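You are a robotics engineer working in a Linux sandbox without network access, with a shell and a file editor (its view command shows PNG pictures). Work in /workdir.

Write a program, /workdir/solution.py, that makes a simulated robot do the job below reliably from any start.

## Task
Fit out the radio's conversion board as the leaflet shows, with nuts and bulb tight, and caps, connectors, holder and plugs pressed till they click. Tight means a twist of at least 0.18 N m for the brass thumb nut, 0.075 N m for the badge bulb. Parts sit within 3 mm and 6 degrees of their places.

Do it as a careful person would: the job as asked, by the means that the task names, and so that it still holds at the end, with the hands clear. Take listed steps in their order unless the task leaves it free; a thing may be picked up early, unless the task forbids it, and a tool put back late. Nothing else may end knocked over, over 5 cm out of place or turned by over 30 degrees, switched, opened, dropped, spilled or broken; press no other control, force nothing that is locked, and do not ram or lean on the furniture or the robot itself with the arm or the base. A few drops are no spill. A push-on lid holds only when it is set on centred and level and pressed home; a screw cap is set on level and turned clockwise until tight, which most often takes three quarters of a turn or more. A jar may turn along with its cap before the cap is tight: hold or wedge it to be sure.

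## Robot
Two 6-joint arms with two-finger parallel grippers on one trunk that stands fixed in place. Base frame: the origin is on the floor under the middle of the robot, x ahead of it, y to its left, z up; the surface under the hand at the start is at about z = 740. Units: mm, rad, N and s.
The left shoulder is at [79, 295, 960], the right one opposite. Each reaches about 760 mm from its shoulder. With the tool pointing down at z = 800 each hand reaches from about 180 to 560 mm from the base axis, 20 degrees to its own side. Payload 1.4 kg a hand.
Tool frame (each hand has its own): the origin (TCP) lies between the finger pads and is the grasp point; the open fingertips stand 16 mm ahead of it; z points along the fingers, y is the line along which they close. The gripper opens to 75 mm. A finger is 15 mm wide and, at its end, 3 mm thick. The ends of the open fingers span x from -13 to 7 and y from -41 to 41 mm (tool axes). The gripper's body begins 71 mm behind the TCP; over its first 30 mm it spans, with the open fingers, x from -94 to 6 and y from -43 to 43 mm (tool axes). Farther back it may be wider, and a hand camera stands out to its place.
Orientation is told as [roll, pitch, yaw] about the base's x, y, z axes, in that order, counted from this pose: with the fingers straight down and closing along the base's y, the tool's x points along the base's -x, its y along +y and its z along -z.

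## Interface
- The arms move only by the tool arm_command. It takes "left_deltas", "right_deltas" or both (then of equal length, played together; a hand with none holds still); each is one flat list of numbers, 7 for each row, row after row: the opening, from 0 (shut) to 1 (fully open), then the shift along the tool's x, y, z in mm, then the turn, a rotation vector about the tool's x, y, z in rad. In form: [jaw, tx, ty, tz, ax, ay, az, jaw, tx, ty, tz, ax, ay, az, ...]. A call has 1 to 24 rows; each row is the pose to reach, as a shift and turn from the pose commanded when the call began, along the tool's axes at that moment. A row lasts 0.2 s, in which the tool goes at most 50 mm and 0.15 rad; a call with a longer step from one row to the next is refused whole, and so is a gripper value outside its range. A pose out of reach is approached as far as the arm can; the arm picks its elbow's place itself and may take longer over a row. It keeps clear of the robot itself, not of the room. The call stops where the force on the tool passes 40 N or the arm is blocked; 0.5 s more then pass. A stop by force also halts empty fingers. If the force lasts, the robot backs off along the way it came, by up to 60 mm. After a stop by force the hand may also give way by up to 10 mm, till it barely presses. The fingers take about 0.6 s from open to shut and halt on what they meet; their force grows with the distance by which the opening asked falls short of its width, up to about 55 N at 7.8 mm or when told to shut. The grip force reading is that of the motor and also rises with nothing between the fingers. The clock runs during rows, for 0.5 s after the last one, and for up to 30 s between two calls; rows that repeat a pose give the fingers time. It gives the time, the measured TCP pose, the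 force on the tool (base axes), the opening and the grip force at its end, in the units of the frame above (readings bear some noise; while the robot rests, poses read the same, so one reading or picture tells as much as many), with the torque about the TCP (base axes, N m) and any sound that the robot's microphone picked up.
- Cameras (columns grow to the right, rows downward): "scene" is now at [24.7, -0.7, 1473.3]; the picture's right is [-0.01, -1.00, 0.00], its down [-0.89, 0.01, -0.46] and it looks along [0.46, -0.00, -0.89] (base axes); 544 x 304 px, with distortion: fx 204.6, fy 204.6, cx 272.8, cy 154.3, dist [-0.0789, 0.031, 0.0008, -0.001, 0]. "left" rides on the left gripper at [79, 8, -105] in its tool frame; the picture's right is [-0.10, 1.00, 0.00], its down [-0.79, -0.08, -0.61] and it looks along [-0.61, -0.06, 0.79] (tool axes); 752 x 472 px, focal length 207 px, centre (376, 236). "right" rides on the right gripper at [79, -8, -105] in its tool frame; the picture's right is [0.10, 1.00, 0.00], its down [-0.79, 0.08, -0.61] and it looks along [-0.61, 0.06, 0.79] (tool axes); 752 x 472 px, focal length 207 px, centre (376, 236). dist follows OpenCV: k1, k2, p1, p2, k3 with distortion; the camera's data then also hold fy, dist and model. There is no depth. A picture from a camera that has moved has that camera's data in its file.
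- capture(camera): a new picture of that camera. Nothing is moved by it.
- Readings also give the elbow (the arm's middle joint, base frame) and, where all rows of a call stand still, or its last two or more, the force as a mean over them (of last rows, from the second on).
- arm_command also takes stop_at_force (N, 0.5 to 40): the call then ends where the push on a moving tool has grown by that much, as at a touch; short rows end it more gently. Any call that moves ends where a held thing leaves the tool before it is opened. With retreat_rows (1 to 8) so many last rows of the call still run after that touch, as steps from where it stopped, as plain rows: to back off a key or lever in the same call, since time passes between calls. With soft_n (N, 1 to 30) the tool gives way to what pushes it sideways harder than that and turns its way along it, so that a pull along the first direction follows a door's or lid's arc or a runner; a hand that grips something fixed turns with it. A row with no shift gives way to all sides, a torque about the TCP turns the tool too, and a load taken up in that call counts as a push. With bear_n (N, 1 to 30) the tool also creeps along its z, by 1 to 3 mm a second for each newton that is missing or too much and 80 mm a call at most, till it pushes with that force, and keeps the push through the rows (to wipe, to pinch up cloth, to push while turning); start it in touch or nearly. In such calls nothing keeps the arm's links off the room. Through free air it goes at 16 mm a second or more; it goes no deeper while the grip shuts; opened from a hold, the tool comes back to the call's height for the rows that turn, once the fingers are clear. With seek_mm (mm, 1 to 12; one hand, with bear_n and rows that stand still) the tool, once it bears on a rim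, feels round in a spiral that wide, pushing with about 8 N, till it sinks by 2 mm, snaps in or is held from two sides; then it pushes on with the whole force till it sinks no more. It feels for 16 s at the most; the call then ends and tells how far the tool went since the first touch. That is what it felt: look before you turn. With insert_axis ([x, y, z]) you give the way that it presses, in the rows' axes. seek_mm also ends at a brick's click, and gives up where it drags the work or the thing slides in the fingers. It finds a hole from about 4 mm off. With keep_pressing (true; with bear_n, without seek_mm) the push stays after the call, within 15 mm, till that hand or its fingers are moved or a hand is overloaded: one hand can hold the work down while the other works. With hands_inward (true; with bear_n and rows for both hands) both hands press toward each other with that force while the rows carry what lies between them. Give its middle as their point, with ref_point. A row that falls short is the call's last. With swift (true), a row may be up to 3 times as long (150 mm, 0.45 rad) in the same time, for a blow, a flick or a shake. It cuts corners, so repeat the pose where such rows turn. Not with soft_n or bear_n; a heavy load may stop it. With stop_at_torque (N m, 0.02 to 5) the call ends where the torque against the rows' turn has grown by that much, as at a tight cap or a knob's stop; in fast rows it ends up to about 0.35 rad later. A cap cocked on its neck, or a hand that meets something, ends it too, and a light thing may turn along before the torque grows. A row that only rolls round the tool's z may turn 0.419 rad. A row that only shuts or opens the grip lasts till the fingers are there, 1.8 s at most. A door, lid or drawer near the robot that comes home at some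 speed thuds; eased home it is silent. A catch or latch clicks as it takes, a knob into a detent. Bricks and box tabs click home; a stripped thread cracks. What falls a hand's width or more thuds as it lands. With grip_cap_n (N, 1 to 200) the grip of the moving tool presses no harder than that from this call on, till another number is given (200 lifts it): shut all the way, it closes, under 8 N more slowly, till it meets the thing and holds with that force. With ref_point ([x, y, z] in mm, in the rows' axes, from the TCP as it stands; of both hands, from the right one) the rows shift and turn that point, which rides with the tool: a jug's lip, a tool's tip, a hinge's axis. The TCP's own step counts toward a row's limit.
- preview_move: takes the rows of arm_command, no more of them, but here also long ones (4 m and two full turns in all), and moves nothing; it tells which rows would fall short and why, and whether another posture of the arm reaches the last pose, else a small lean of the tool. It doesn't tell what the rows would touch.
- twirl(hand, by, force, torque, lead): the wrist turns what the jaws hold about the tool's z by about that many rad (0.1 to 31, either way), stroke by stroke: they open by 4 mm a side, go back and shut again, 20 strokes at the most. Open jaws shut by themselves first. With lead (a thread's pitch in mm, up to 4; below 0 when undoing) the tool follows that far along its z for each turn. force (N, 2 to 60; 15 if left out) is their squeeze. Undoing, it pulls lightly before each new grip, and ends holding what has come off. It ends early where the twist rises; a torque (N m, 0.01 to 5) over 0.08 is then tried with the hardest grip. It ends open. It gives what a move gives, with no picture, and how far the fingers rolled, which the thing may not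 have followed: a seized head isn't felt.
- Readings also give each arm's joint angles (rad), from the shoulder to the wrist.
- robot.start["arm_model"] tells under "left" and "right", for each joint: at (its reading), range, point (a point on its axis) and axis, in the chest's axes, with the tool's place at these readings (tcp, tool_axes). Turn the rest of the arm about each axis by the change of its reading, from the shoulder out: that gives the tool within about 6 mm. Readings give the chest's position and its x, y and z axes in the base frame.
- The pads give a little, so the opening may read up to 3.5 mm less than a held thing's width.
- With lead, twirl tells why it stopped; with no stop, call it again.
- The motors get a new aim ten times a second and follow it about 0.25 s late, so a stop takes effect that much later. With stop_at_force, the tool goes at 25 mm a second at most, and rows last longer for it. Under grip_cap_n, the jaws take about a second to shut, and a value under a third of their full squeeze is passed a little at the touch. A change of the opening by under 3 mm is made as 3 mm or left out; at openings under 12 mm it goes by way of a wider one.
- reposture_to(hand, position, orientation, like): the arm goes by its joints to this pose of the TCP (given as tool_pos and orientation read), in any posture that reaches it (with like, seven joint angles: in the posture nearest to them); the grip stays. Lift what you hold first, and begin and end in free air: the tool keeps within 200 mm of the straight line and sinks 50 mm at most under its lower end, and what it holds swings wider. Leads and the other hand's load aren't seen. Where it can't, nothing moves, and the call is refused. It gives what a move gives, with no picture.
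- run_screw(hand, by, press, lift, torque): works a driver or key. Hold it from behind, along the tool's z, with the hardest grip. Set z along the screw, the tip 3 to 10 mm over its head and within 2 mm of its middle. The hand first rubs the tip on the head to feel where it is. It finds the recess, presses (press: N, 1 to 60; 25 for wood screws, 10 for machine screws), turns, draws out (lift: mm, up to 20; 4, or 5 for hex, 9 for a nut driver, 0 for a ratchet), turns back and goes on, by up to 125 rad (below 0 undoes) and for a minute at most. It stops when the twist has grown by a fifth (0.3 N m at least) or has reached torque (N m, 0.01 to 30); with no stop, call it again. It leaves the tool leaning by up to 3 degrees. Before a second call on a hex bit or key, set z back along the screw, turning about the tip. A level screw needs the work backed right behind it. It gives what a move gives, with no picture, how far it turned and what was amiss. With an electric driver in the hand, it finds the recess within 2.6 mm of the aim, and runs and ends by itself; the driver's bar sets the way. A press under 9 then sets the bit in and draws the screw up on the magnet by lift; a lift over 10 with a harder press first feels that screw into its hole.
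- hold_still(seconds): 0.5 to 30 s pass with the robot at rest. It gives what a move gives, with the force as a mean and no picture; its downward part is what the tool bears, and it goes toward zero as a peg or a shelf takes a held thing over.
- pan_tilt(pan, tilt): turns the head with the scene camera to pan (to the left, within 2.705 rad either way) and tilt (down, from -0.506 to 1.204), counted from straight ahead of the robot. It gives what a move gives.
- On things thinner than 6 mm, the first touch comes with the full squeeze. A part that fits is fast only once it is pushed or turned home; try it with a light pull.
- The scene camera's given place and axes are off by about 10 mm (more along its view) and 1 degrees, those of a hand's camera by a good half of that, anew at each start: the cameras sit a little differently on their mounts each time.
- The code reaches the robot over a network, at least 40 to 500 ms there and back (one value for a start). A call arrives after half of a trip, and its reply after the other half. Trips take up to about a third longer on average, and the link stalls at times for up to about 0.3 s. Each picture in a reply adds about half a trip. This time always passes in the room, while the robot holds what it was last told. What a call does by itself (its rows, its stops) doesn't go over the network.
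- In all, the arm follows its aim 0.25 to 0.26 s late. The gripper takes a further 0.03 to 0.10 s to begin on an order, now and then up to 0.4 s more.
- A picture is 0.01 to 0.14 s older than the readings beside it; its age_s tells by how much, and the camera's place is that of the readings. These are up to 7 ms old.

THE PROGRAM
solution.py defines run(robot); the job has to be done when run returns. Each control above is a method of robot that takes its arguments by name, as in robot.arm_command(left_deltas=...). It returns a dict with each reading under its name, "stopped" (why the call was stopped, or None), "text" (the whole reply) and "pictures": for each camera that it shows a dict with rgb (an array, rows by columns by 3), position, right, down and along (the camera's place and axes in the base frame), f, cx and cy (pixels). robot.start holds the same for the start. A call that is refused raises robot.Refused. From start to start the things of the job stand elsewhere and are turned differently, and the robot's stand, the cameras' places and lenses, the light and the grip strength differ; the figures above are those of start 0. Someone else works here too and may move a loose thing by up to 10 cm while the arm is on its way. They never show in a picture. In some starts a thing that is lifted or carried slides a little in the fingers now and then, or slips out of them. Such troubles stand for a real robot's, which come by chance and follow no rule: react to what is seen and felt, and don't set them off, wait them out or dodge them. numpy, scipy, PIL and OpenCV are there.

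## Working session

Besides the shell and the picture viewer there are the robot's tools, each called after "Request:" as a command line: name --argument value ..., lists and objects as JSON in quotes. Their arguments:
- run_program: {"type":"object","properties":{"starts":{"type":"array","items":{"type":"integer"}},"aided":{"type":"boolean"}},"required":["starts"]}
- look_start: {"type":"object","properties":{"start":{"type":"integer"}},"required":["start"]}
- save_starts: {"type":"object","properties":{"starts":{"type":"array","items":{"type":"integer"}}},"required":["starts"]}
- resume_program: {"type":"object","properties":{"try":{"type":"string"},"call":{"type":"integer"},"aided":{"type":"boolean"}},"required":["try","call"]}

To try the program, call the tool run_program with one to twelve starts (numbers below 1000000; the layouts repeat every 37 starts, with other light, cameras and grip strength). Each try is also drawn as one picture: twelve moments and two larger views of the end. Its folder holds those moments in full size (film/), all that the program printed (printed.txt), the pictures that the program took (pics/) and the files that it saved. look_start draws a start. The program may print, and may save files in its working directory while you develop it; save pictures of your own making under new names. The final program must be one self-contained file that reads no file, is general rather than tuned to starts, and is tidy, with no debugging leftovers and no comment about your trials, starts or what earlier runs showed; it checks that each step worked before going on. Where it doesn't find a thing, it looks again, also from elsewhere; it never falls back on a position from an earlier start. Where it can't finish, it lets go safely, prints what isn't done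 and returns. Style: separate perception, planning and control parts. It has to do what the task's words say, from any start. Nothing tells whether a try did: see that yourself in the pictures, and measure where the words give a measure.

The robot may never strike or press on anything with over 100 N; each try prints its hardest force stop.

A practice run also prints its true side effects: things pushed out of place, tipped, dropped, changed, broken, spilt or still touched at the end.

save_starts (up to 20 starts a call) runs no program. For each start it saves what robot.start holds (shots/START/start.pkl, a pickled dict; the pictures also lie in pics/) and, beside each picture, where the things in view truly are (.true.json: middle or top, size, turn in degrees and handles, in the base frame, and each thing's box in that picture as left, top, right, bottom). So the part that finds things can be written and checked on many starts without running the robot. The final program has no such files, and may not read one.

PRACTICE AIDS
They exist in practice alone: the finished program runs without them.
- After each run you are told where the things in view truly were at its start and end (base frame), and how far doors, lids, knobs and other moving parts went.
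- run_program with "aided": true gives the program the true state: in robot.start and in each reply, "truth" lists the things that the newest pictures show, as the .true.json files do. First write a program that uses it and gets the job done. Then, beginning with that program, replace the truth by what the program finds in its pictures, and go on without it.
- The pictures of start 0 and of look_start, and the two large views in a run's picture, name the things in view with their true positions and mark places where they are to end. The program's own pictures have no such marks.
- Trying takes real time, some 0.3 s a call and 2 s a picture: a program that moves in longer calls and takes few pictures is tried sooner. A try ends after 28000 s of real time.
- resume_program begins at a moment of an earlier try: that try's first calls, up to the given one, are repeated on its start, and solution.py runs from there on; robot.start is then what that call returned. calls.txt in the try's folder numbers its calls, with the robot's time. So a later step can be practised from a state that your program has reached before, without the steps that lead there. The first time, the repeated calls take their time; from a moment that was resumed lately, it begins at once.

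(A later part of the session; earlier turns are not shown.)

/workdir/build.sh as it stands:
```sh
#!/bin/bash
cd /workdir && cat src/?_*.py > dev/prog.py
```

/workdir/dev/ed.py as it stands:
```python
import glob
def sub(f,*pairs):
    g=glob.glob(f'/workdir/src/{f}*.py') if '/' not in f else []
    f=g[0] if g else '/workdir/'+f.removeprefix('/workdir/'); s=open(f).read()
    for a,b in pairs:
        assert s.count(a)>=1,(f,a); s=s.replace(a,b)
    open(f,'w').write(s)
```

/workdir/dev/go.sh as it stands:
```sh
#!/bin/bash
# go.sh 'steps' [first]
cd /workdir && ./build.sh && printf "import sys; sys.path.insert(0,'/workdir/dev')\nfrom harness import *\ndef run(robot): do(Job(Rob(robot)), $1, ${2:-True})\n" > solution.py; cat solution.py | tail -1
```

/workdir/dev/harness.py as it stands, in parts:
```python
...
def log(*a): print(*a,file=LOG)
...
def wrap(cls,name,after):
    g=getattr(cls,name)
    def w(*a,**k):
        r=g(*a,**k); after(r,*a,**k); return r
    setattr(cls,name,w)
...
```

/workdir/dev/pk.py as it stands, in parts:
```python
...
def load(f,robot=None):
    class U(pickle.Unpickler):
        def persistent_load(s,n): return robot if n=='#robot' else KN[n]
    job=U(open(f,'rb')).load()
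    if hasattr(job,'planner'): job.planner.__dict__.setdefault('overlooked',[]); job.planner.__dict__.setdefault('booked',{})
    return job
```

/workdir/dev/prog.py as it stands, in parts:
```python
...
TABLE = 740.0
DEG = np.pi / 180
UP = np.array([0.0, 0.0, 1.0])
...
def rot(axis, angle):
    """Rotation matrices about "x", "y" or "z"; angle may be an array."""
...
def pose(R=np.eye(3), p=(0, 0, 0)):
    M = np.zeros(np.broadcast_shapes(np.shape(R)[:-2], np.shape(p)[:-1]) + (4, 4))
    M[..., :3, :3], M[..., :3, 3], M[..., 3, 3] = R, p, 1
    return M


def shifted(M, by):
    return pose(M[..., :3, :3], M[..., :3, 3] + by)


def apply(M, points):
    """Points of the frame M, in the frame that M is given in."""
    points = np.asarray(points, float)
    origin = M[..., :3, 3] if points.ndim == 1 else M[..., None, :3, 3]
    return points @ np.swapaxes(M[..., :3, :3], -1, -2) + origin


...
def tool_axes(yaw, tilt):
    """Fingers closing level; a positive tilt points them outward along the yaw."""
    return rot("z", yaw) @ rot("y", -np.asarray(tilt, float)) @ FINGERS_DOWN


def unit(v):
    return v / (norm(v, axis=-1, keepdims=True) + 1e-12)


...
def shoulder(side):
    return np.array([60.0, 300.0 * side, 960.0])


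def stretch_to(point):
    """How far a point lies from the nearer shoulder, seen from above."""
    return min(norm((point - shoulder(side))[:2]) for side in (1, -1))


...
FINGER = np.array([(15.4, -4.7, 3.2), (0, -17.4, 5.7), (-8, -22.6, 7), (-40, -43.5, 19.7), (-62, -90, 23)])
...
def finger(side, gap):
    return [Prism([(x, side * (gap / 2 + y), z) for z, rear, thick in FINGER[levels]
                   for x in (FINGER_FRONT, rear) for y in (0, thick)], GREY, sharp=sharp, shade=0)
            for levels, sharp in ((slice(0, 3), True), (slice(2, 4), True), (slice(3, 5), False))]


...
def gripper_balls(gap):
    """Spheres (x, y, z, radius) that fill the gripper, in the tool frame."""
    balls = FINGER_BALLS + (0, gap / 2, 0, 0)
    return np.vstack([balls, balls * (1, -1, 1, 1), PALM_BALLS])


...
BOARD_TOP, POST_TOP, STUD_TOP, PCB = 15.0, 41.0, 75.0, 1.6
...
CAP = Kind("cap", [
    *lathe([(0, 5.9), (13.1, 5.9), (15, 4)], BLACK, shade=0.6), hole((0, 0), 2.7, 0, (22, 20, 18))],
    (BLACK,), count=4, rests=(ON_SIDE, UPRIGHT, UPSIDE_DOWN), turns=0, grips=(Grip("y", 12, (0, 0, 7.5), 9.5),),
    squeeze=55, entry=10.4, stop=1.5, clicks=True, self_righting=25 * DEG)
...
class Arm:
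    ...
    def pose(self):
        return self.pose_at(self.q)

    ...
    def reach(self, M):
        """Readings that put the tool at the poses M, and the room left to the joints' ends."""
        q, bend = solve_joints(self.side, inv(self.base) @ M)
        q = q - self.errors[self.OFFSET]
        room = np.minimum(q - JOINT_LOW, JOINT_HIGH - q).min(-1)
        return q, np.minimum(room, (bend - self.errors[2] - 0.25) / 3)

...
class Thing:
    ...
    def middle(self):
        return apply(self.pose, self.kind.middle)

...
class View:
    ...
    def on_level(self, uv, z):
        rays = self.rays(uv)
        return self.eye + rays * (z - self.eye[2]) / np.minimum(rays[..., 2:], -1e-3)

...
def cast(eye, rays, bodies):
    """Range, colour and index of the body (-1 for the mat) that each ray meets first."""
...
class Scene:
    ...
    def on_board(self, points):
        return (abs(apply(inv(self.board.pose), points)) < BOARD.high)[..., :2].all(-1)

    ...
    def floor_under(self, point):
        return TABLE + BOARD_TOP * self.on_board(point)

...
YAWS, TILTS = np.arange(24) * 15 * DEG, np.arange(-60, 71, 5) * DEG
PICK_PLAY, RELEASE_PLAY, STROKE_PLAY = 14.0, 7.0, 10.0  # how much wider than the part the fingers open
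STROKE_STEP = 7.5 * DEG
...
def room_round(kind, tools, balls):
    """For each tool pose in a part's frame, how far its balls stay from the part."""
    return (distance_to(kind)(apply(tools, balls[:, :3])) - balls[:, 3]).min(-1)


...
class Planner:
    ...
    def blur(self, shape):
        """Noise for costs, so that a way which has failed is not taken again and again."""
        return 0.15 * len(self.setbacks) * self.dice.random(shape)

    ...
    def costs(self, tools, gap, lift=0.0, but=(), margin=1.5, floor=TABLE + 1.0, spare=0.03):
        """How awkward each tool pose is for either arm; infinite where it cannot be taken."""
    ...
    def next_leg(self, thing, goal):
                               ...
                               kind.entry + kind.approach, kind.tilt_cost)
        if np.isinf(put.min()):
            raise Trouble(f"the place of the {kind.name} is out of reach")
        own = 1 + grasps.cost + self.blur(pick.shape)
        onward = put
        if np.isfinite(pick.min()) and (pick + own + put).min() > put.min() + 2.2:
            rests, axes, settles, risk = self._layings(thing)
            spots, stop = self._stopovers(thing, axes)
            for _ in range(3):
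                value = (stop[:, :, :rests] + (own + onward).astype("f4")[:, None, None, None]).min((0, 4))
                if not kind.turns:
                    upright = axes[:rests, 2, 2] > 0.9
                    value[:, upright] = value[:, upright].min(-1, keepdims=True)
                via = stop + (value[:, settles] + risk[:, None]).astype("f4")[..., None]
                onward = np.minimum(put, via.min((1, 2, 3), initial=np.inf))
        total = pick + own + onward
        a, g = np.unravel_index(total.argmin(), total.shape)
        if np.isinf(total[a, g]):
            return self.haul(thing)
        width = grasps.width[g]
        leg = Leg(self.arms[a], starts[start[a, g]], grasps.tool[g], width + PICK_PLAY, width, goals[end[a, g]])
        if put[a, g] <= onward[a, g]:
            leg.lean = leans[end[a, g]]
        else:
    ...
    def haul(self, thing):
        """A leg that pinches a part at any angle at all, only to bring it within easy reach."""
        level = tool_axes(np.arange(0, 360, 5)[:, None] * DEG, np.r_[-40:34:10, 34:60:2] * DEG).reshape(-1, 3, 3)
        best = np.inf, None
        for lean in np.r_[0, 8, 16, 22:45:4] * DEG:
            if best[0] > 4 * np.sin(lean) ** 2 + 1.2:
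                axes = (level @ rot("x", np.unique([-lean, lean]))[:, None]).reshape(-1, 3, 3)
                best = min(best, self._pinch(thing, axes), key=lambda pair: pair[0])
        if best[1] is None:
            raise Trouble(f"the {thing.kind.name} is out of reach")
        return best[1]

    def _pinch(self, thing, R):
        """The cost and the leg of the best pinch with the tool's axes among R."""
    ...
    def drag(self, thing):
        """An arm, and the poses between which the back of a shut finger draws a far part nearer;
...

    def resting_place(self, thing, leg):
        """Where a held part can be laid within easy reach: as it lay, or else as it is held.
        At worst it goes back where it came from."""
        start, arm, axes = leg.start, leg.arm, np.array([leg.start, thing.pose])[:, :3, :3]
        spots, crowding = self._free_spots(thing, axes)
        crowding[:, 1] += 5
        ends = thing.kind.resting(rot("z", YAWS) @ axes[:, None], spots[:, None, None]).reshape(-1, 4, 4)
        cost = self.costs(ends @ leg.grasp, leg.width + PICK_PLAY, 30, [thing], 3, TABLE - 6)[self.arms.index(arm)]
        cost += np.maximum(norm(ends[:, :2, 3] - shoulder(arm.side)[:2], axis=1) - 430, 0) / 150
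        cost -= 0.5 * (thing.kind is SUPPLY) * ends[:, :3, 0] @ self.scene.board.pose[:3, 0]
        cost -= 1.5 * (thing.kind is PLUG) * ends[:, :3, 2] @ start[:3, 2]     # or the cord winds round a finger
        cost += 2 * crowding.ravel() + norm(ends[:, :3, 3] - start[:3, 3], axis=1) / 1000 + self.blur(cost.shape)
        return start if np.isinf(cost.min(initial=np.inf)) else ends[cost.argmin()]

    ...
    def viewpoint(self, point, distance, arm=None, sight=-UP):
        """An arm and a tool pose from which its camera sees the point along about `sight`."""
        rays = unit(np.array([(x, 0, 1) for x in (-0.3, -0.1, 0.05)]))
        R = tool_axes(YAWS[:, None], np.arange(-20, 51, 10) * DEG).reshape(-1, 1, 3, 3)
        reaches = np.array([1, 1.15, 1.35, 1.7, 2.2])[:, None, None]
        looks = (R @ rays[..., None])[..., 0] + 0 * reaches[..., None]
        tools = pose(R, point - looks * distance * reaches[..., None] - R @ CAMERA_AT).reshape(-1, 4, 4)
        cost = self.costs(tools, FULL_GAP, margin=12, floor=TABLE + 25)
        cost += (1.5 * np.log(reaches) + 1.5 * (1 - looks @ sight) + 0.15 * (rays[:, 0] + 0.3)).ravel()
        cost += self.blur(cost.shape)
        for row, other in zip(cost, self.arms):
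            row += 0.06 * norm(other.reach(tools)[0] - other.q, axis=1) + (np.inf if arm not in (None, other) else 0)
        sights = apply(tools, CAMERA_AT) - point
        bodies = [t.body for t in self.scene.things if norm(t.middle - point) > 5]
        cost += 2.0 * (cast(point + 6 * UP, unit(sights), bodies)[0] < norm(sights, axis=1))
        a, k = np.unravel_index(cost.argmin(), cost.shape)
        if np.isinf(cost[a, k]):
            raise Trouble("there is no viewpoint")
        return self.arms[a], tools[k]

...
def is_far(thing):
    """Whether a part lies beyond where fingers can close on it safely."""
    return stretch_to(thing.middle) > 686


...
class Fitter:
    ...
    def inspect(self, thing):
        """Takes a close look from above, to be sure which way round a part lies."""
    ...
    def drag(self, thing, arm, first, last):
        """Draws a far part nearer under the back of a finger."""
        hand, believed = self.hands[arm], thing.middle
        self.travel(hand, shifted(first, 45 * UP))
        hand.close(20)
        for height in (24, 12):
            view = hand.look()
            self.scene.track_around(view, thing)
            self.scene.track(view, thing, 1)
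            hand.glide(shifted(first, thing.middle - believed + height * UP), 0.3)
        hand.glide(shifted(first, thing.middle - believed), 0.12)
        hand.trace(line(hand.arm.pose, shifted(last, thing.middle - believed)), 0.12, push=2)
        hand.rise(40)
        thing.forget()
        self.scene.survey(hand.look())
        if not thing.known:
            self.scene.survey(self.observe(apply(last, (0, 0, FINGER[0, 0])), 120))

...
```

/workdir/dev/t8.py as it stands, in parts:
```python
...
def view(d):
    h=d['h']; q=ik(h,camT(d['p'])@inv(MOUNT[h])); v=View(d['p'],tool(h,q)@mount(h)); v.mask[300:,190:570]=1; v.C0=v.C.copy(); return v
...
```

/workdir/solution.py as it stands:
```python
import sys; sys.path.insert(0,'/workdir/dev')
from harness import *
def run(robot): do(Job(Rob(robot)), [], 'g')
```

```bash
cd /workdir/dev; ls ../runs/061_start163/st | grep jpg | sort -n | tail -3;  ls ../runs/061_start126/st | grep jpg | sort -n | tail -3; python sc.py 061_start163:113 061_start89:92 061_start237:53 061_start126:68 70; sed -n '/def survey/,/def label_shows/p' ../src/e_scene.py
```

```text
105.jpg
110.jpg
113.jpg
64.jpg
67.jpg
70.jpg
    def survey(self, view, grain=1.9):
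        """Follows, forgets and finds the loose things that show in pixels finer than `grain`."""
        self.track_board(view)
        self.track(view, self.leaflet, share=0.4)
        doubted = []
        for thing in sorted(self.parts, key=lambda t: -t.kind.radius):
            if thing.loose and view.pixel_size(thing.middle) < grain:
                tracked, pixel = self.track(view, thing, 0.5), view.pixel_size(thing.middle)
                colours = self._colours_at(view, thing)
                if colours is not None and (not tracked or pixel < 0.8 * thing.grain):
                    doubted.append((thing, tracked or colours > 0.4 and pixel > 0.9 * thing.grain))
        for thing, _ in doubted:
            thing.known = False
        strange = unlike_mat(view.log)
        found = self._search(view, strange, grain)
        for thing, plausible in doubted:
            twin = next((f for f in found if overlap(f[:2], (thing.kind, thing.pose))), None)
            if twin is None:
                thing.known = bool(plausible)
            elif twin[0] is thing.kind and (view.pixel_size(thing.middle) < 1.1 * thing.grain or not plausible):
                self._settle(view, thing, twin[1])
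                found = [f for f in found if f is not twin]
            elif plausible and view.pixel_size(thing.middle) > thing.grain:
                thing.known = True
                found = [f for f in found if f is not twin]
        for kind, M in found:
            self._settle(view, self.spare(kind), M)
        self._chart_mat(view, strange)

    def _settle(self, view, thing, M):
        thing.put(M, at_rest(thing.kind, M, 20, 20 * DEG))
        thing.grain, thing.inspected = view.pixel_size(thing.middle), False
        thing.known = bool(self.track(view, thing, reach=5) or self.track_propped(view, thing))

    def shows_at(self, view, thing):
        """Whether both edges and colours tell that the thing is where it is supposed to be."""
        return (self._colours_at(view, thing) or 0) > 0.6 and self.track(view, thing, share=0.55)

    def cord_by(self, view, thing):
        """Whether the cord lies on a part, or where the fingers would catch it with the part."""
        areas = [block((0, 0), size, 0, thing.kind.high[2], CORD) for size in thing.kind.cord_free]
        zone = silhouette(view, [(areas, thing.pose)], 0)
        zone &= ~silhouette(view, [t.body for t in self.things if t.kind in (AMP, LEAFLET)], 4)
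        return (mismatch(view.log[zone], CORD) < 0.4).sum() * view.pixel_size(thing.middle) ** 2 > 25

    @staticmethod
    def label_shows(view, supply):[ WARN:0@0.028] global loadsave.cpp:275 findDecoder imread_('/workdir/runs/061_start126/st/68.jpg'): can't open/read file: check file path/integrity
Traceback (most recent call last):
  File "/workdir/dev/sc.py", line 8, in <module>
    s=420/w; c=cv2.warpAffine(im,np.array([[s,0,210-s*u],[0,s,160-s*v]]),(420,320),flags=cv2.INTER_CUBIC)
               ~~~~~~~~~~~~~~^^^^^^^^^^^^^^^^^^^^^^^^^^^^^^^^^^^^^^^^^^^^^^^^^^^^^^^^^^^^^^^^^^^^^^^^^^^^
cv2.error: OpenCV(4.12.0) /io/opencv/modules/imgproc/src/imgwarp.cpp:2720: error: (-215:Assertion failed) src.cols > 0 && src.rows > 0 in function 'warpAffine'
```

```bash
cd /workdir/dev; python sc.py 061_start163:110 113 061_start89:92 061_start237:53 061_start126:67 70; sed -n '/def _search/,/def _chart_mat/p' ../src/e_scene.py | head -90
```

```text
    def _search(self, view, strange, grain):
        """Kinds and poses that explain the patches of colour which no known thing covers."""
        found, wanted = [], self.missing()
        at_large = [k for k in LOOSE_KINDS if self.tally(k) - len(self.loose(k)) < k.count]
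        known = [(t.kind, t.pose) for t in self.parts if t.loose]
        bodies = self.bodies_around(view)
        slab = silhouette(view, [(BOARD.solids[:1], self.board.pose)], 2)
        fittings = [(BOARD.solids[1:], M) if solids is BOARD.solids else (solids, M) for solids, M in bodies]
        hidden = silhouette(view, fittings, 2) | blind_spot(view)
        strange = np.where(slab, np.minimum(strange, mismatch(view.log, MDF)), strange)
        for palette in dict.fromkeys(kind.palette for kind in at_large):
            unlike = np.min([mismatch(view.log, colour) for colour in palette], axis=0)
            for tolerance in (0.9, 0.25):
                for blob in blobs((unlike < tolerance) & (unlike < strange) & ~hidden):
                    spot = view.on_level(blob.mean(0), TABLE + 10)
                    floor = self.floor_under(view.on_level(blob.mean(0), TABLE + BOARD_TOP + 6))
                    kinds = [k for k in at_large if k.palette == palette and (floor == TABLE or k in wanted)]
                    plain = view.pixel_size(spot) < grain and self._on_bench(spot) and view.shows(blob, 2).all()
                    match = plain and recognise(view, kinds, blob, hidden, floor, bodies)
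                    twins = [k for k in kinds if k in wanted and k.count > 1]   # two may touch each other
                    if plain and not match and view.pixel_size(spot) < 1:
                        match = recognise(view, twins, half_of(blob), hidden, floor, bodies)
                    if match and not any(overlap(match, other) for other in found + known):
                        found.append(match)
                        bodies.append((match[0].solids, match[1]))
                        hidden = hidden | silhouette(view, bodies[-1:], 2)
        return found

    def _on_bench(self, spot):
        x, y = spot[:2] - self.board.pose[:2, 3]
        return x > -290 and -545 < y < 480 and spot[0] < self.wall - 20 and stretch_to(spot) < 745

    def _chart_mat(self, view, strange):
```

View /workdir/v/a.png

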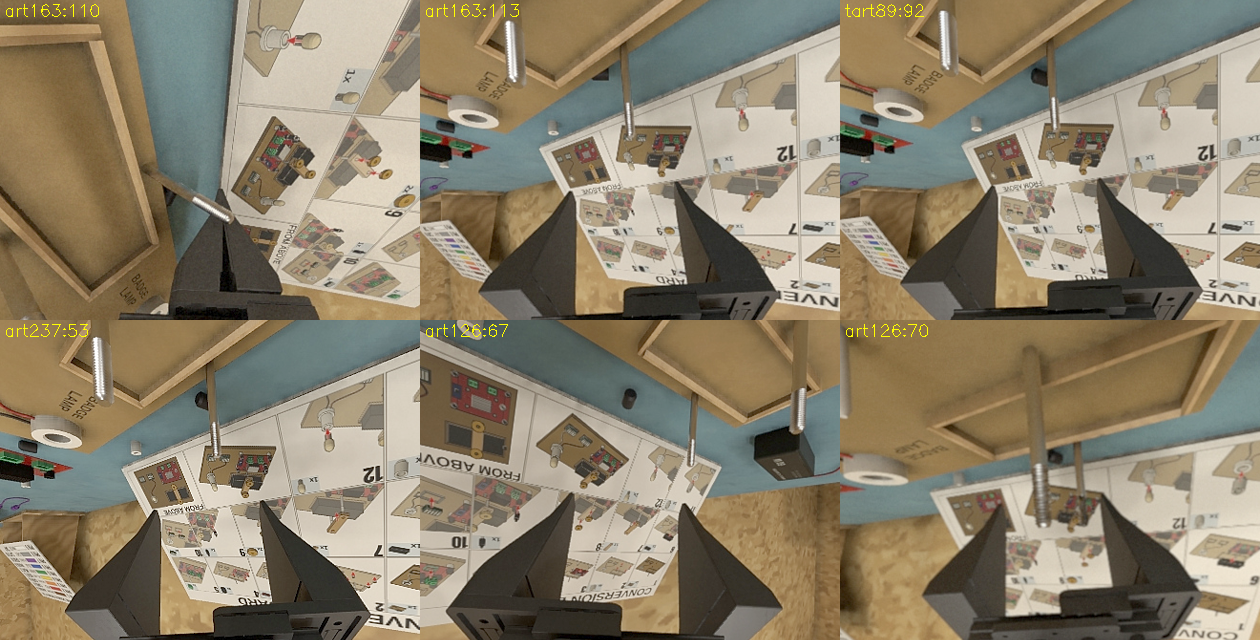

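```bash
cd /workdir/dev; python - <<'E'
import ed
ed.sub('f_p',("""        level = tool_axes(np.arange(0, 360, 5)[:, None] * DEG, np.r_[-40:34:10, 34:60:2] * DEG).reshape(-1, 3, 3)
        best = np.inf, None
""","""        best = np.inf, None
"""),("axes = (level @ rot(","axes = (LEVEL_AXES @ rot("),
("""PICK_PLAY, RELEASE_PLAY, STROKE_PLAY =""","""LEVEL_AXES = tool_axes(np.arange(0, 360, 5)[:, None] * DEG, np.r_[-40:34:10, 34:60:2] * DEG).reshape(-1, 3, 3)
PICK_PLAY, RELEASE_PLAY, STROKE_PLAY ="""),
("""    def resting_place(self, thing, leg):
""","""    def cornered(self, thing):
        \"\"\"Whether a part lies so close behind the board that level fingers cannot get at it.\"\"\"
        behind = self.scene.on_board(thing.middle - (55, 0, 0)) and not self.scene.on_board(thing.middle)
        return behind and stretch_to(thing.middle) > 650 and self._pinch(thing, LEVEL_AXES)[1] is None

    def sweep(self, thing):
        \"\"\"Like `drag`, but along the board's far edge, toward the nearer shoulder.\"\"\"
        across, along = sorted(self.scene.board.pose[:3, :2].T, key=lambda axis: abs(axis[1]))
        along = along * np.sign(along[1] * thing.middle[1])
        R = tool_axes(np.arange(-75, 76, 5)[:, None] * DEG, np.arange(35, 66, 2.5) * DEG).reshape(-1, 3, 3)
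        R = (R @ rot("z", np.arange(-90, 91, 15)[:, None] * DEG)).reshape(-1, 3, 3)
        beside = ((thing.middle - apply(thing.pose, thing.kind.corners)) @ along).max()
        tips = [thing.middle + 1.5 * UP - (beside + a) * along + b * across for a in (4, 8) for b in (-3, 0, 3)]
        firsts = np.vstack([pose(R, tip - R @ (0.5, 0, FINGER[0, 0])) for tip in tips])
        firsts = firsts[np.max([arm.reach(firsts)[1] for arm in self.arms], axis=0) > -0.01]
        firsts = firsts[room_round(thing.kind, inv(thing.pose) @ firsts, gripper_balls(0)) > 2]
        for way in (50, 30, 18):
            cost = np.max([self.costs(shifted(firsts, share * way * along), 0, 25, [thing], -0.5, spare=-0.01)
                           for share in (0, 0.5, 1)], axis=0) + self.blur((2, len(firsts)))
            if np.isfinite(cost).any():
                a, k = np.unravel_index(cost.argmin(), cost.shape)
                return self.arms[a], firsts[k], shifted(firsts[k], way * along)
        return None

    def resting_place(self, thing, leg):
"""),
("""        cost += 2.0 * (cast(point + 6 * UP, unit(sights), bodies)[0] < norm(sights, axis=1))
""","""        cost += 2.0 * (cast(point + 6 * UP, unit(sights), bodies)[0] < norm(sights, axis=1))
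        for aside in () if self.scene.on_board(point) else (-8, 8):
            cost += 0.7 * (cast(point + (0, aside, 0), unit(sights), [self.scene.board.body])[0] < norm(sights, axis=1))
"""))
ed.sub('e_s',("""                    floor = self.floor_under(view.on_level(blob.mean(0), TABLE + BOARD_TOP + 6))
""","""                    floor = min(self.floor_under(view.on_level(blob.mean(0), TABLE + BOARD_TOP + z)) for z in (0, 6))
"""))
ed.sub('i_j',("""        for _ in range(3):
            if is_far(thing):
                self.fitter.inspect(thing)
            way = is_far(thing) and self.planner.drag(thing)
            if way:
                self.fitter.drag(thing, *way)
            if not thing.known:
""","""        \"\"\"Pushes a part along the mat till the fingers can close on it.\"\"\"
        planner = self.planner
        for n in range(6):
            if is_far(thing):
                self.fitter.inspect(thing)
            way = planner.cornered(thing) and planner.sweep(thing) or n < 3 and is_far(thing) and planner.drag(thing)
            if not way:
                return
            self.fitter.drag(thing, *way)
            if not thing.known:
"""))
ed.sub('h_s',('"""Draws a far part nearer under the back of a finger."""','"""Moves a part along the mat with the shut fingers."""'))
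E
./go.sh '[]' "'g'"; cat >> harness.py <<'E'
wrap(Planner,'sweep',lambda r,p,t: r and log('  LEG sweep',t.middle.round(),r[0].name,(apply(r[1],(0,0,15))-t.middle).round(),'z',r[1][:3,2],'way',norm((r[2]-r[1])[:3,3]).round(),'room',r[0].reach(r[1])[1]))
E
python - <<'E'
from prog import *; import pk,time
class R: IS_ROBOT=1
job=pk.load('/workdir/runs/060_start274/ck81.pkl',R()); sc,pl=job.scene,job.planner; pl.setbacks=[]
for t in sc.parts:
    if t.loose and t.kind.grips and pl.cornered(t): print(t.kind.name,t.middle,pl.sweep(t)[1][:3,3]); t0=time.time(); a,T=pl.viewpoint(t.middle,100); print(a.name,T[:3,3],time.time()-t0)
E
```

```text
def run(robot): do(Job(Rob(robot)), [], 'g')
cap [702.10329509  -9.84848678 745.83280988] [686.96694923   1.11601076 756.37025221]
left [653.27607757   3.23472672 862.79974919] 0.013393402099609375
```

Request:
run_program --starts '[274,237,200,163,126]'

```text
start 274: the program ran to its end; ended at 414 s after 147 calls; force stops 0; side effects: none; picture: runs/062_start274/film.png
truly, at the start (base frame, mm): conversion board middle [569.0, -34.0, 778.0], turned -87.0 degrees; red amplifier module middle [633.0, -288.0, 751.0], turned 167.0 degrees; white spacer middle [414.0, -167.0, 747.0], turned 11.0 degrees; white spacer middle [420.0, -286.0, 747.0], turned 165.0 degrees; black power supply middle [651.0, 215.0, 756.0], turned -97.0 degrees; wooden clamp bar middle [400.0, 0.0, 746.0], turned -104.0 degrees; black post cap middle [509.0, -217.0, 746.0], turned 49.0 degrees; black post cap middle [559.0, -415.0, 746.0], turned -58.0 degrees; green terminal block middle [394.0, -344.0, 746.0], turned -138.0 degrees; green terminal block middle [517.0, -427.0, 746.0], turned 130.0 degrees; brass thumb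 nut middle [399.0, 168.0, 747.0], turned 90.0 degrees; brass thumb nut middle [427.0, 104.0, 747.0], turned -41.0 degrees; green lever connector middle [515.0, 263.0, 747.0], turned 76.0 degrees; green lever connector middle [467.0, 378.0, 747.0], turned -53.0 degrees; badge lamp holder middle [465.0, -304.0, 753.0], turned -108.0 degrees; badge bulb middle [405.0, -390.0, 750.0], turned 75.0 degrees
truly, at the end (base frame, mm): conversion board middle [569.0, -34.0, 778.0], turned -87.0 degrees; red amplifier module middle [633.0, -288.0, 751.0], turned 167.0 degrees; white spacer middle [414.0, -167.0, 747.0], turned 11.0 degrees; white spacer middle [665.0, -375.0, 747.0], turned -22.0 degrees; white spacer middle [707.0, -120.0, 747.0], turned -145.0 degrees; white spacer middle [420.0, -286.0, 747.0], turned 165.0 degrees; black power supply middle [651.0, 215.0, 756.0], turned -97.0 degrees; wooden clamp bar middle [400.0, 0.0, 746.0], turned -104.0 degrees; black post cap middle [509.0, -217.0, 746.0], turned 49.0 degrees; black post cap middle [726.0, -27.0, 746.0], turned -33.0 degrees; black post cap middle [625.0, -205.0, 746.0], turned 4.0 degrees; black post cap middle [559.0, -415.0, 746.0], turned -58.0 degrees; green terminal block middle [394.0, -344.0, 746.0], turned -138.0 degrees; green terminal block middle [517.0, -427.0, 746.0], turned 130.0 degrees; brass thumb nut middle [399.0, 168.0, 747.0], turned 90.0 degrees; brass thumb nut middle [427.0, 104.0, 747.0], turned -41.0 degrees

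start 237: the program ran to its end; ended at 387 s after 195 calls; force stops 0; side effects: none; picture: runs/062_start237/film.png
truly, at the start (base frame, mm): conversion board middle [569.0, -34.0, 778.0], turned -87.0 degrees; red amplifier module middle [633.0, -288.0, 751.0], turned 167.0 degrees; white spacer middle [414.0, -167.0, 747.0], turned 11.0 degrees; white spacer middle [665.0, -375.0, 747.0], turned -22.0 degrees; white spacer middle [420.0, -286.0, 747.0], turned 165.0 degrees; black power supply middle [651.0, 215.0, 756.0], turned -97.0 degrees; wooden clamp bar middle [400.0, 0.0, 746.0], turned -104.0 degrees; black post cap middle [509.0, -217.0, 746.0], turned 49.0 degrees; black post cap middle [625.0, -205.0, 746.0], turned 4.0 degrees; black post cap middle [559.0, -415.0, 746.0], turned -58.0 degrees; green terminal block middle [394.0, -344.0, 746.0], turned -138.0 degrees; green terminal block middle [517.0, -427.0, 746.0], turned 130.0 degrees; brass thumb nut middle [399.0, 168.0, 747.0], turned 90.0 degrees; brass thumb nut middle [427.0, 104.0, 747.0], turned -41.0 degrees; green lever connector middle [515.0, 263.0, 747.0], turned 76.0 degrees; green lever connector middle [467.0, 378.0, 747.0], turned -53.0 degrees
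truly, at the end (base frame, mm): conversion board middle [568.0, -37.0, 778.0], turned -87.0 degrees; red amplifier module middle [633.0, -288.0, 751.0], turned 167.0 degrees; white spacer middle [414.0, -167.0, 747.0], turned 11.0 degrees; white spacer middle [665.0, -375.0, 747.0], turned -22.0 degrees; white spacer middle [692.0, -129.0, 747.0], turned -139.0 degrees; white spacer middle [420.0, -286.0, 747.0], turned 165.0 degrees; black power supply middle [651.0, 215.0, 756.0], turned -97.0 degrees; wooden clamp bar middle [400.0, 0.0, 746.0], turned -104.0 degrees; black post cap middle [509.0, -217.0, 746.0], turned 49.0 degrees; black post cap middle [481.0, -376.0, 746.0], turned 14.0 degrees; black post cap middle [625.0, -205.0, 746.0], turned 4.0 degrees; black post cap middle [559.0, -415.0, 746.0], turned -58.0 degrees; green terminal block middle [394.0, -344.0, 746.0], turned -138.0 degrees; green terminal block middle [517.0, -427.0, 746.0], turned 130.0 degrees; brass thumb nut middle [399.0, 168.0, 747.0], turned 90.0 degrees; brass thumb nut middle [427.0, 104.0, 747.0], turned -41.0 degrees

start 200: the program ran to its end; ended at 288 s after 127 calls; force stops 0; side effects: none; picture: runs/062_start200/film.png
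truly, at the start (base frame, mm): conversion board middle [569.0, -34.0, 778.0], turned -87.0 degrees; red amplifier module middle [633.0, -288.0, 751.0], turned 167.0 degrees; white spacer middle [414.0, -167.0, 747.0], turned 11.0 degrees; white spacer middle [665.0, -375.0, 747.0], turned -22.0 degrees; white spacer middle [420.0, -286.0, 747.0], turned 165.0 degrees; black power supply middle [651.0, 215.0, 756.0], turned -97.0 degrees; wooden clamp bar middle [400.0, 0.0, 746.0], turned -104.0 degrees; black post cap middle [509.0, -217.0, 746.0], turned 49.0 degrees; black post cap middle [704.0, -3.0, 746.0], turned 20.0 degrees; black post cap middle [559.0, -415.0, 746.0], turned -58.0 degrees; green terminal block middle [394.0, -344.0, 746.0], turned -138.0 degrees; green terminal block middle [517.0, -427.0, 746.0], turned 130.0 degrees; brass thumb nut middle [399.0, 168.0, 747.0], turned 90.0 degrees; brass thumb nut middle [427.0, 104.0, 747.0], turned -41.0 degrees; green lever connector middle [515.0, 263.0, 747.0], turned 76.0 degrees; green lever connector middle [467.0, 378.0, 747.0], turned -53.0 degrees
truly, at the end (base frame, mm): conversion board middle [569.0, -34.0, 778.0], turned -87.0 degrees; red amplifier module middle [633.0, -288.0, 751.0], turned 167.0 degrees; white spacer middle [414.0, -167.0, 747.0], turned 11.0 degrees; white spacer middle [665.0, -375.0, 747.0], turned -22.0 degrees; white spacer middle [707.0, -120.0, 747.0], turned -145.0 degrees; white spacer middle [420.0, -286.0, 747.0], turned 165.0 degrees; black power supply middle [651.0, 215.0, 756.0], turned -97.0 degrees; wooden clamp bar middle [400.0, 0.0, 746.0], turned -104.0 degrees; black post cap middle [509.0, -217.0, 746.0], turned 49.0 degrees; black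 post cap middle [727.0, -32.0, 746.0], turned 147.0 degrees; black post cap middle [625.0, -205.0, 746.0], turned 4.0 degrees; black post cap middle [559.0, -415.0, 746.0], turned -58.0 degrees; green terminal block middle [394.0, -344.0, 746.0], turned -138.0 degrees; green terminal block middle [517.0, -427.0, 746.0], turned 130.0 degrees; brass thumb nut middle [399.0, 168.0, 747.0], turned 90.0 degrees; brass thumb nut middle [427.0, 104.0, 747.0], turned -41.0 degrees

start 163: the program ran to its end; ended at 359 s after 153 calls; force stops 0; side effects: none; picture: runs/062_start163/film.png
truly, at the start (base frame, mm): conversion board middle [569.0, -34.0, 778.0], turned -87.0 degrees; red amplifier module middle [633.0, -288.0, 751.0], turned 167.0 degrees; white spacer middle [414.0, -167.0, 747.0], turned 11.0 degrees; white spacer middle [665.0, -375.0, 747.0], turned -22.0 degrees; white spacer middle [420.0, -286.0, 747.0], turned 165.0 degrees; black power supply middle [651.0, 215.0, 756.0], turned -97.0 degrees; wooden clamp bar middle [400.0, 0.0, 746.0], turned -104.0 degrees; black post cap middle [509.0, -217.0, 746.0], turned 49.0 degrees; black post cap middle [559.0, -415.0, 746.0], turned -58.0 degrees; green terminal block middle [394.0, -344.0, 746.0], turned -138.0 degrees; green terminal block middle [517.0, -427.0, 746.0], turned 130.0 degrees; brass thumb nut middle [399.0, 168.0, 747.0], turned 90.0 degrees; brass thumb nut middle [427.0, 104.0, 747.0], turned -41.0 degrees; green lever connector middle [515.0, 263.0, 747.0], turned 76.0 degrees; green lever connector middle [467.0, 378.0, 747.0], turned -53.0 degrees; badge lamp holder middle [465.0, -304.0, 753.0], turned -108.0 degrees
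truly, at the end (base frame, mm): conversion board middle [569.0, -34.0, 778.0], turned -87.0 degrees; red amplifier module middle [633.0, -288.0, 751.0], turned 167.0 degrees; white spacer middle [414.0, -167.0, 747.0], turned 11.0 degrees; white spacer middle [665.0, -375.0, 747.0], turned -22.0 degrees; white spacer middle [707.0, -120.0, 747.0], turned -145.0 degrees; white spacer middle [420.0, -286.0, 747.0], turned 165.0 degrees; black power supply middle [651.0, 215.0, 756.0], turned -97.0 degrees; wooden clamp bar middle [400.0, 0.0, 746.0], turned -104.0 degrees; black post cap middle [509.0, -217.0, 746.0], turned 49.0 degrees; black post cap middle [727.0, -23.0, 746.0], turned -30.0 degrees; black post cap middle [625.0, -205.0, 746.0], turned 4.0 degrees; black post cap middle [559.0, -415.0, 746.0], turned -58.0 degrees; green terminal block middle [394.0, -344.0, 746.0], turned -138.0 degrees; green terminal block middle [517.0, -427.0, 746.0], turned 130.0 degrees; brass thumb nut middle [399.0, 168.0, 747.0], turned 90.0 degrees; brass thumb nut middle [427.0, 104.0, 747.0], turned -41.0 degrees

start 126: the program ran to its end; ended at 331 s after 145 calls; force stops 0; side effects: none; picture: runs/062_start126/film.png
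truly, at the start (base frame, mm): conversion board middle [569.0, -34.0, 778.0], turned -87.0 degrees; red amplifier module middle [633.0, -288.0, 751.0], turned 167.0 degrees; white spacer middle [414.0, -167.0, 747.0], turned 11.0 degrees; white spacer middle [665.0, -375.0, 747.0], turned -22.0 degrees; white spacer middle [420.0, -286.0, 747.0], turned 165.0 degrees; black power supply middle [651.0, 215.0, 756.0], turned -97.0 degrees; wooden clamp bar middle [400.0, 0.0, 746.0], turned -104.0 degrees; black post cap middle [509.0, -217.0, 746.0], turned 49.0 degrees; black post cap middle [559.0, -415.0, 746.0], turned -58.0 degrees; green terminal block middle [394.0, -344.0, 746.0], turned -138.0 degrees; green terminal block middle [517.0, -427.0, 746.0], turned 130.0 degrees; brass thumb nut middle [399.0, 168.0, 747.0], turned 90.0 degrees; brass thumb nut middle [427.0, 104.0, 747.0], turned -41.0 degrees; green lever connector middle [515.0, 263.0, 747.0], turned 76.0 degrees; green lever connector middle [467.0, 378.0, 747.0], turned -53.0 degrees; badge lamp holder middle [465.0, -304.0, 753.0], turned -108.0 degrees
truly, at the end (base frame, mm): conversion board middle [569.0, -34.0, 778.0], turned -87.0 degrees; red amplifier module middle [633.0, -288.0, 751.0], turned 167.0 degrees; white spacer middle [414.0, -167.0, 747.0], turned 11.0 degrees; white spacer middle [665.0, -375.0, 747.0], turned -22.0 degrees; white spacer middle [707.0, -120.0, 747.0], turned -145.0 degrees; white spacer middle [420.0, -286.0, 747.0], turned 165.0 degrees; black power supply middle [651.0, 215.0, 756.0], turned -97.0 degrees; wooden clamp bar middle [400.0, 0.0, 746.0], turned -104.0 degrees; black post cap middle [509.0, -217.0, 746.0], turned 49.0 degrees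; black post cap middle [444.0, -225.0, 746.0], turned -50.0 degrees; black post cap middle [625.0, -205.0, 746.0], turned 4.0 degrees; black post cap middle [559.0, -415.0, 746.0], turned -58.0 degrees; green terminal block middle [394.0, -344.0, 746.0], turned -138.0 degrees; green terminal block middle [517.0, -427.0, 746.0], turned 130.0 degrees; brass thumb nut middle [399.0, 168.0, 747.0], turned 90.0 degrees; brass thumb nut middle [427.0, 104.0, 747.0], turned -41.0 degrees
```

```bash
cd /workdir; for n in 274 237 200 163 126; do echo "== $n"; grep gather runs/062_start$n/sum.txt | cut -c1-320; grep "LEG\|DRAGGED" runs/062_start$n/log.txt | cut -c1-120; done
```

```text
== 274
gather cap 75 D [93: the cap has rolled away] D [115: there is no viewpoint] [120: there is no viewpoint] [124: there is no viewpoint] [129: there is no viewpoint] [134: there is no viewpoint] [139: there is no viewpoint] [144: there is no viewpoint]
  LEG sweep [702.  -9. 746.] right [-4. 15.  2.] z [ 0.7   0.06 -0.71] way 50.0 room -0.007905489029825222
   DRAGGED False [701.  -9. 746.]
  LEG sweep [706. -18. 746.] right [-1. 17.  2.] z [ 0.49  0.59 -0.64] way 50.0 room 0.05747710307022865
   DRAGGED True [724. -33. 746.]
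== 237
gather cap 34 D [53: the cap has rolled away] D D D D D H [145: the fingers do not get down round the cap] D D H l
  LEG sweep [704.  -3. 746.] right [-4. 15.  2.] z [ 0.77  0.28 -0.57] way 30.0 room 0.07579099165618546
   DRAGGED False [707.  -3. 746.]
  LEG sweep [714. -30. 746.] right [-4. 16.  2.] z [ 0.56  0.47 -0.68] way 50.0 room 0.06507511062587362
   DRAGGED True [722. -38. 746.]
  LEG drag [722. -38. 746.] right [14.  6.  1.] tilt 55.0 room 0.0012080006365428237
   DRAGGED True [710. -43. 746.]
  LEG sweep [710. -43. 746.] right [-4. 17.  2.] z [ 0.72  0.34 -0.61] way 50.0 room 0.08779952644358431
   DRAGGED True [715. -48. 746.]
  LEG sweep [715. -48. 746.] right [-4. 16.  2.] z [ 0.78 -0.14 -0.61] way 50.0 room 0.08044375575701741
   DRAGGED True [721. -78. 746.]
  LEG sweep [717. -78. 746.] right [ 2. 15.  2.] z [ 0.61  0.29 -0.74] way 50.0 room -0.005485275363089422
   DRAGGED True [ 732. -102.  746.]
  LEG cap [ 732. -103.  746.] right yaw 58 tilt 47 askew 26.0 lean -0.47 axis [ 0.47  0.88 -0.01]
  LEG drag [ 732. -103.  746.] right [6. 2. 1.] tilt 52.0 room 0.09190495145349764
   DRAGGED True [ 724. -103.  746.]
  LEG drag [ 723. -103.  746.] right [15.  7.  1.] tilt 52.0 room 0.04410509402855598
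   DRAGGED True [ 708. -110.  746.]
  LEG cap [ 708. -110.  746.] right yaw 39 tilt 50 askew 50.5 lean -0.09 axis [0.09 0.61 0.79]
== 200
gather cap 56 D [75: the cap has rolled away] D [95: there is no viewpoint] [100: there is no viewpoint] [105: there is no viewpoint] [109: there is no viewpoint] [114: there is no viewpoint] [119: there is no viewpoint] [124: there is no viewpoint]
  LEG sweep [708.  -0. 746.] right [-4. 15.  2.] z [ 0.7   0.06 -0.71] way 50.0 room -0.0026047247087897796
   DRAGGED False [707.  -0. 746.]
  LEG sweep [714. -11. 746.] right [-1. 17.  2.] z [ 0.49  0.59 -0.64] way 50.0 room 0.05906992059474714
   DRAGGED True [731. -30. 746.]
== 163
gather cap 65 D [84: the cap has rolled away] D D [123: there is no viewpoint] [128: there is no viewpoint] [133: there is no viewpoint] [137: there is no viewpoint] [141: there is no viewpoint] [146: there is no viewpoint] [150: there is no viewpoint]
  LEG sweep [704. -11. 746.] right [-4. 15.  2.] z [ 0.7   0.06 -0.71] way 50.0 room -0.0018146904040427607
   DRAGGED False [702. -10. 746.]
  LEG sweep [706. -14. 746.] right [-4. 17.  2.] z [ 0.4   0.69 -0.61] way 50.0 room 0.00727074137214521
   DRAGGED True [713. -18. 746.]
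  LEG sweep [713. -17. 746.] right [-4. 17.  2.] z [ 0.49  0.59 -0.64] way 50.0 room 0.04526490977522024
   DRAGGED True [727. -30. 746.]
== 126
gather cap 63 D D D D H l
  LEG sweep [705.  -3. 746.] right [-4. 15.  2.] z [ 0.77  0.28 -0.57] way 30.0 room 0.07758137561437217
   DRAGGED True [711. -23. 746.]
  LEG sweep [711. -24. 746.] right [-4. 16.  2.] z [ 0.52  0.52 -0.68] way 50.0 room 0.06993642850282239
   DRAGGED True [724. -37. 746.]
  LEG drag [723. -37. 746.] right [14.  6.  1.] tilt 55.0 room -0.0049149468309062265
   DRAGGED True [713. -41. 746.]
  LEG sweep [712. -42. 746.] right [-4. 18.  2.] z [ 0.56  0.47 -0.68] way 50.0 room 0.10293256500073729
   DRAGGED True [722. -51. 746.]
  LEG cap [722. -51. 746.] right yaw 70 tilt 48 askew 26.0 lean -0.51 axis [ 0.51 -0.84  0.18]
```

```bash
cd /workdir/dev; python - <<'E'
import ed
ed.sub('f_p',("reaches = np.array([1, 1.15, 1.35, 1.7, 2.2])","reaches = np.array([1, 1.15, 1.35, 1.7, 2.2, 3.2])"),
("""        along = along * np.sign(along[1] * thing.middle[1])
""","""        across, along = across * np.sign(across[0]), along * np.sign(along[1] * thing.middle[1])
"""),("for b in (-3, 0, 3)]","for b in (3, 6, 9)]"),
("""        for way in (50, 30, 18):
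            cost = np.max([self.costs(shifted(firsts, share * way * along), 0, 25, [thing], -0.5, spare=-0.01)
                           for share in (0, 0.5, 1)], axis=0) + self.blur((2, len(firsts)))
""","""        wedging = -2 * firsts[:, :3, 2] @ along - apply(firsts, (0, 0, FINGER[0, 0])) @ across / 5
        for way in (50, 30, 18):
            cost = np.max([self.costs(shifted(firsts, share * way * along), 0, 25, [thing], -0.5, spare=-0.01)
                           for share in (0, 0.5, 1)], axis=0) + wedging + self.blur((2, len(firsts)))
"""))
E
cd ..; ./build.sh; cd dev; cat > f4.py <<'E'
import sys,time; from prog import *; import pk
np.set_printoptions(precision=2,suppress=True,linewidth=200)
class R: IS_ROBOT=1
job=pk.load('/workdir/runs/060_start274/ck81.pkl',R()); sc,pl=job.scene,job.planner; pl.setbacks=[]
t=[t for t in sc.parts if t.kind is CAP and t.middle[0]>690][0]; M0=t.pose.copy(); m0=t.middle.copy()
for x in (672,680,688,695,702):
  for y in (-3,-10,-40,-70):
    t.local=shifted(M0,np.array([x,y,m0[2]])-m0); r=pl.sweep(t)
    print(x,y,pl.cornered(t),bool(pl.drag(t)),*([r[0].name,(apply(r[1],(0,0,15))-t.middle).round(),r[1][:3,2],r[1][:3,1],norm((r[2]-r[1])[:3,3]).round(),r[0].reach(r[1])[1].round(3)] if r else []))
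E
python f4.py
```

```text
672 -3 True False right [ 8. 16.  2.] [ 0.74  0.2  -0.64] [0.26 0.8  0.54] 50.0 0.043
672 -10 True False right [ 8. 16.  2.] [ 0.75  0.13 -0.64] [0.32 0.78 0.54] 50.0 0.06
672 -40 True False right [ 8. 16.  2.] [ 0.72 -0.26 -0.64] [0.67 0.03 0.74] 50.0 0.058
672 -70 True False right [ 8. 16.  2.] [ 0.69 -0.32 -0.64] [ 0.67 -0.03  0.74] 50.0 0.059
680 -3 True False right [ 2. 15.  2.] [ 0.74  0.2  -0.64] [0.26 0.8  0.54] 30.0 0.03
680 -10 True False right [ 2. 15.  2.] [ 0.76 -0.07 -0.64] [0.64 0.2  0.74] 50.0 0.086
680 -40 True False right [ 8. 16.  2.] [ 0.75 -0.27 -0.61] [0.64 0.04 0.77] 50.0 0.048
680 -70 False False right [ 8. 16.  2.] [ 0.69 -0.25 -0.68] [0.7  0.02 0.71] 50.0 0.078
688 -3 True False left [ 6. 17.  2.] [ 0.59 -0.49 -0.64] [-0.49  0.41 -0.77] 18.0 0.053
688 -10 True False right [ 2. 15.  2.] [ 0.76 -0.07 -0.64] [0.64 0.2  0.74] 50.0 0.047
688 -40 True False right [ 5. 16.  2.] [ 0.74 -0.2  -0.64] [0.67 0.09 0.74] 50.0 0.045
688 -70 True False right [ 8. 16.  2.] [ 0.72 -0.26 -0.64] [0.67 0.03 0.74] 50.0 0.071
695 -3 True False
695 -10 True False right [ 2. 15.  2.] [ 0.79 -0.07 -0.61] [0.61 0.21 0.77] 18.0 0.046
695 -40 True False right [ 5. 16.  2.] [ 0.77 -0.21 -0.61] [0.63 0.1  0.77] 50.0 0.042
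695 -70 True False right [ 5. 16.  2.] [ 0.74 -0.2  -0.64] [0.67 0.09 0.74] 50.0 0.094
702 -3 True True
702 -10 True True
702 -40 True False right [ 2. 15.  2.] [ 0.77 -0.21 -0.61] [0.63 0.1  0.77] 50.0 0.016
702 -70 True False right [ 5. 16.  2.] [ 0.74 -0.2  -0.64] [0.67 0.09 0.74] 50.0 0.061
```

```bash
cd /workdir/dev; python - <<'E'
import ed
ed.sub('f_p',("(way + 18) * outward","(way + 14) * outward"))
ed.sub('i_j',("""        for n in range(6):
            if is_far(thing):
                self.fitter.inspect(thing)
            way = planner.cornered(thing) and planner.sweep(thing) or n < 3 and is_far(thing) and planner.drag(thing)
""","""        for _ in range(6):
            if is_far(thing):
                self.fitter.inspect(thing)
            way = is_far(thing) and planner.drag(thing) or planner.cornered(thing) and planner.sweep(thing)
"""))
E
./go.sh '[]' "'g'"
```

```text
def run(robot): do(Job(Rob(robot)), [], 'g')
```

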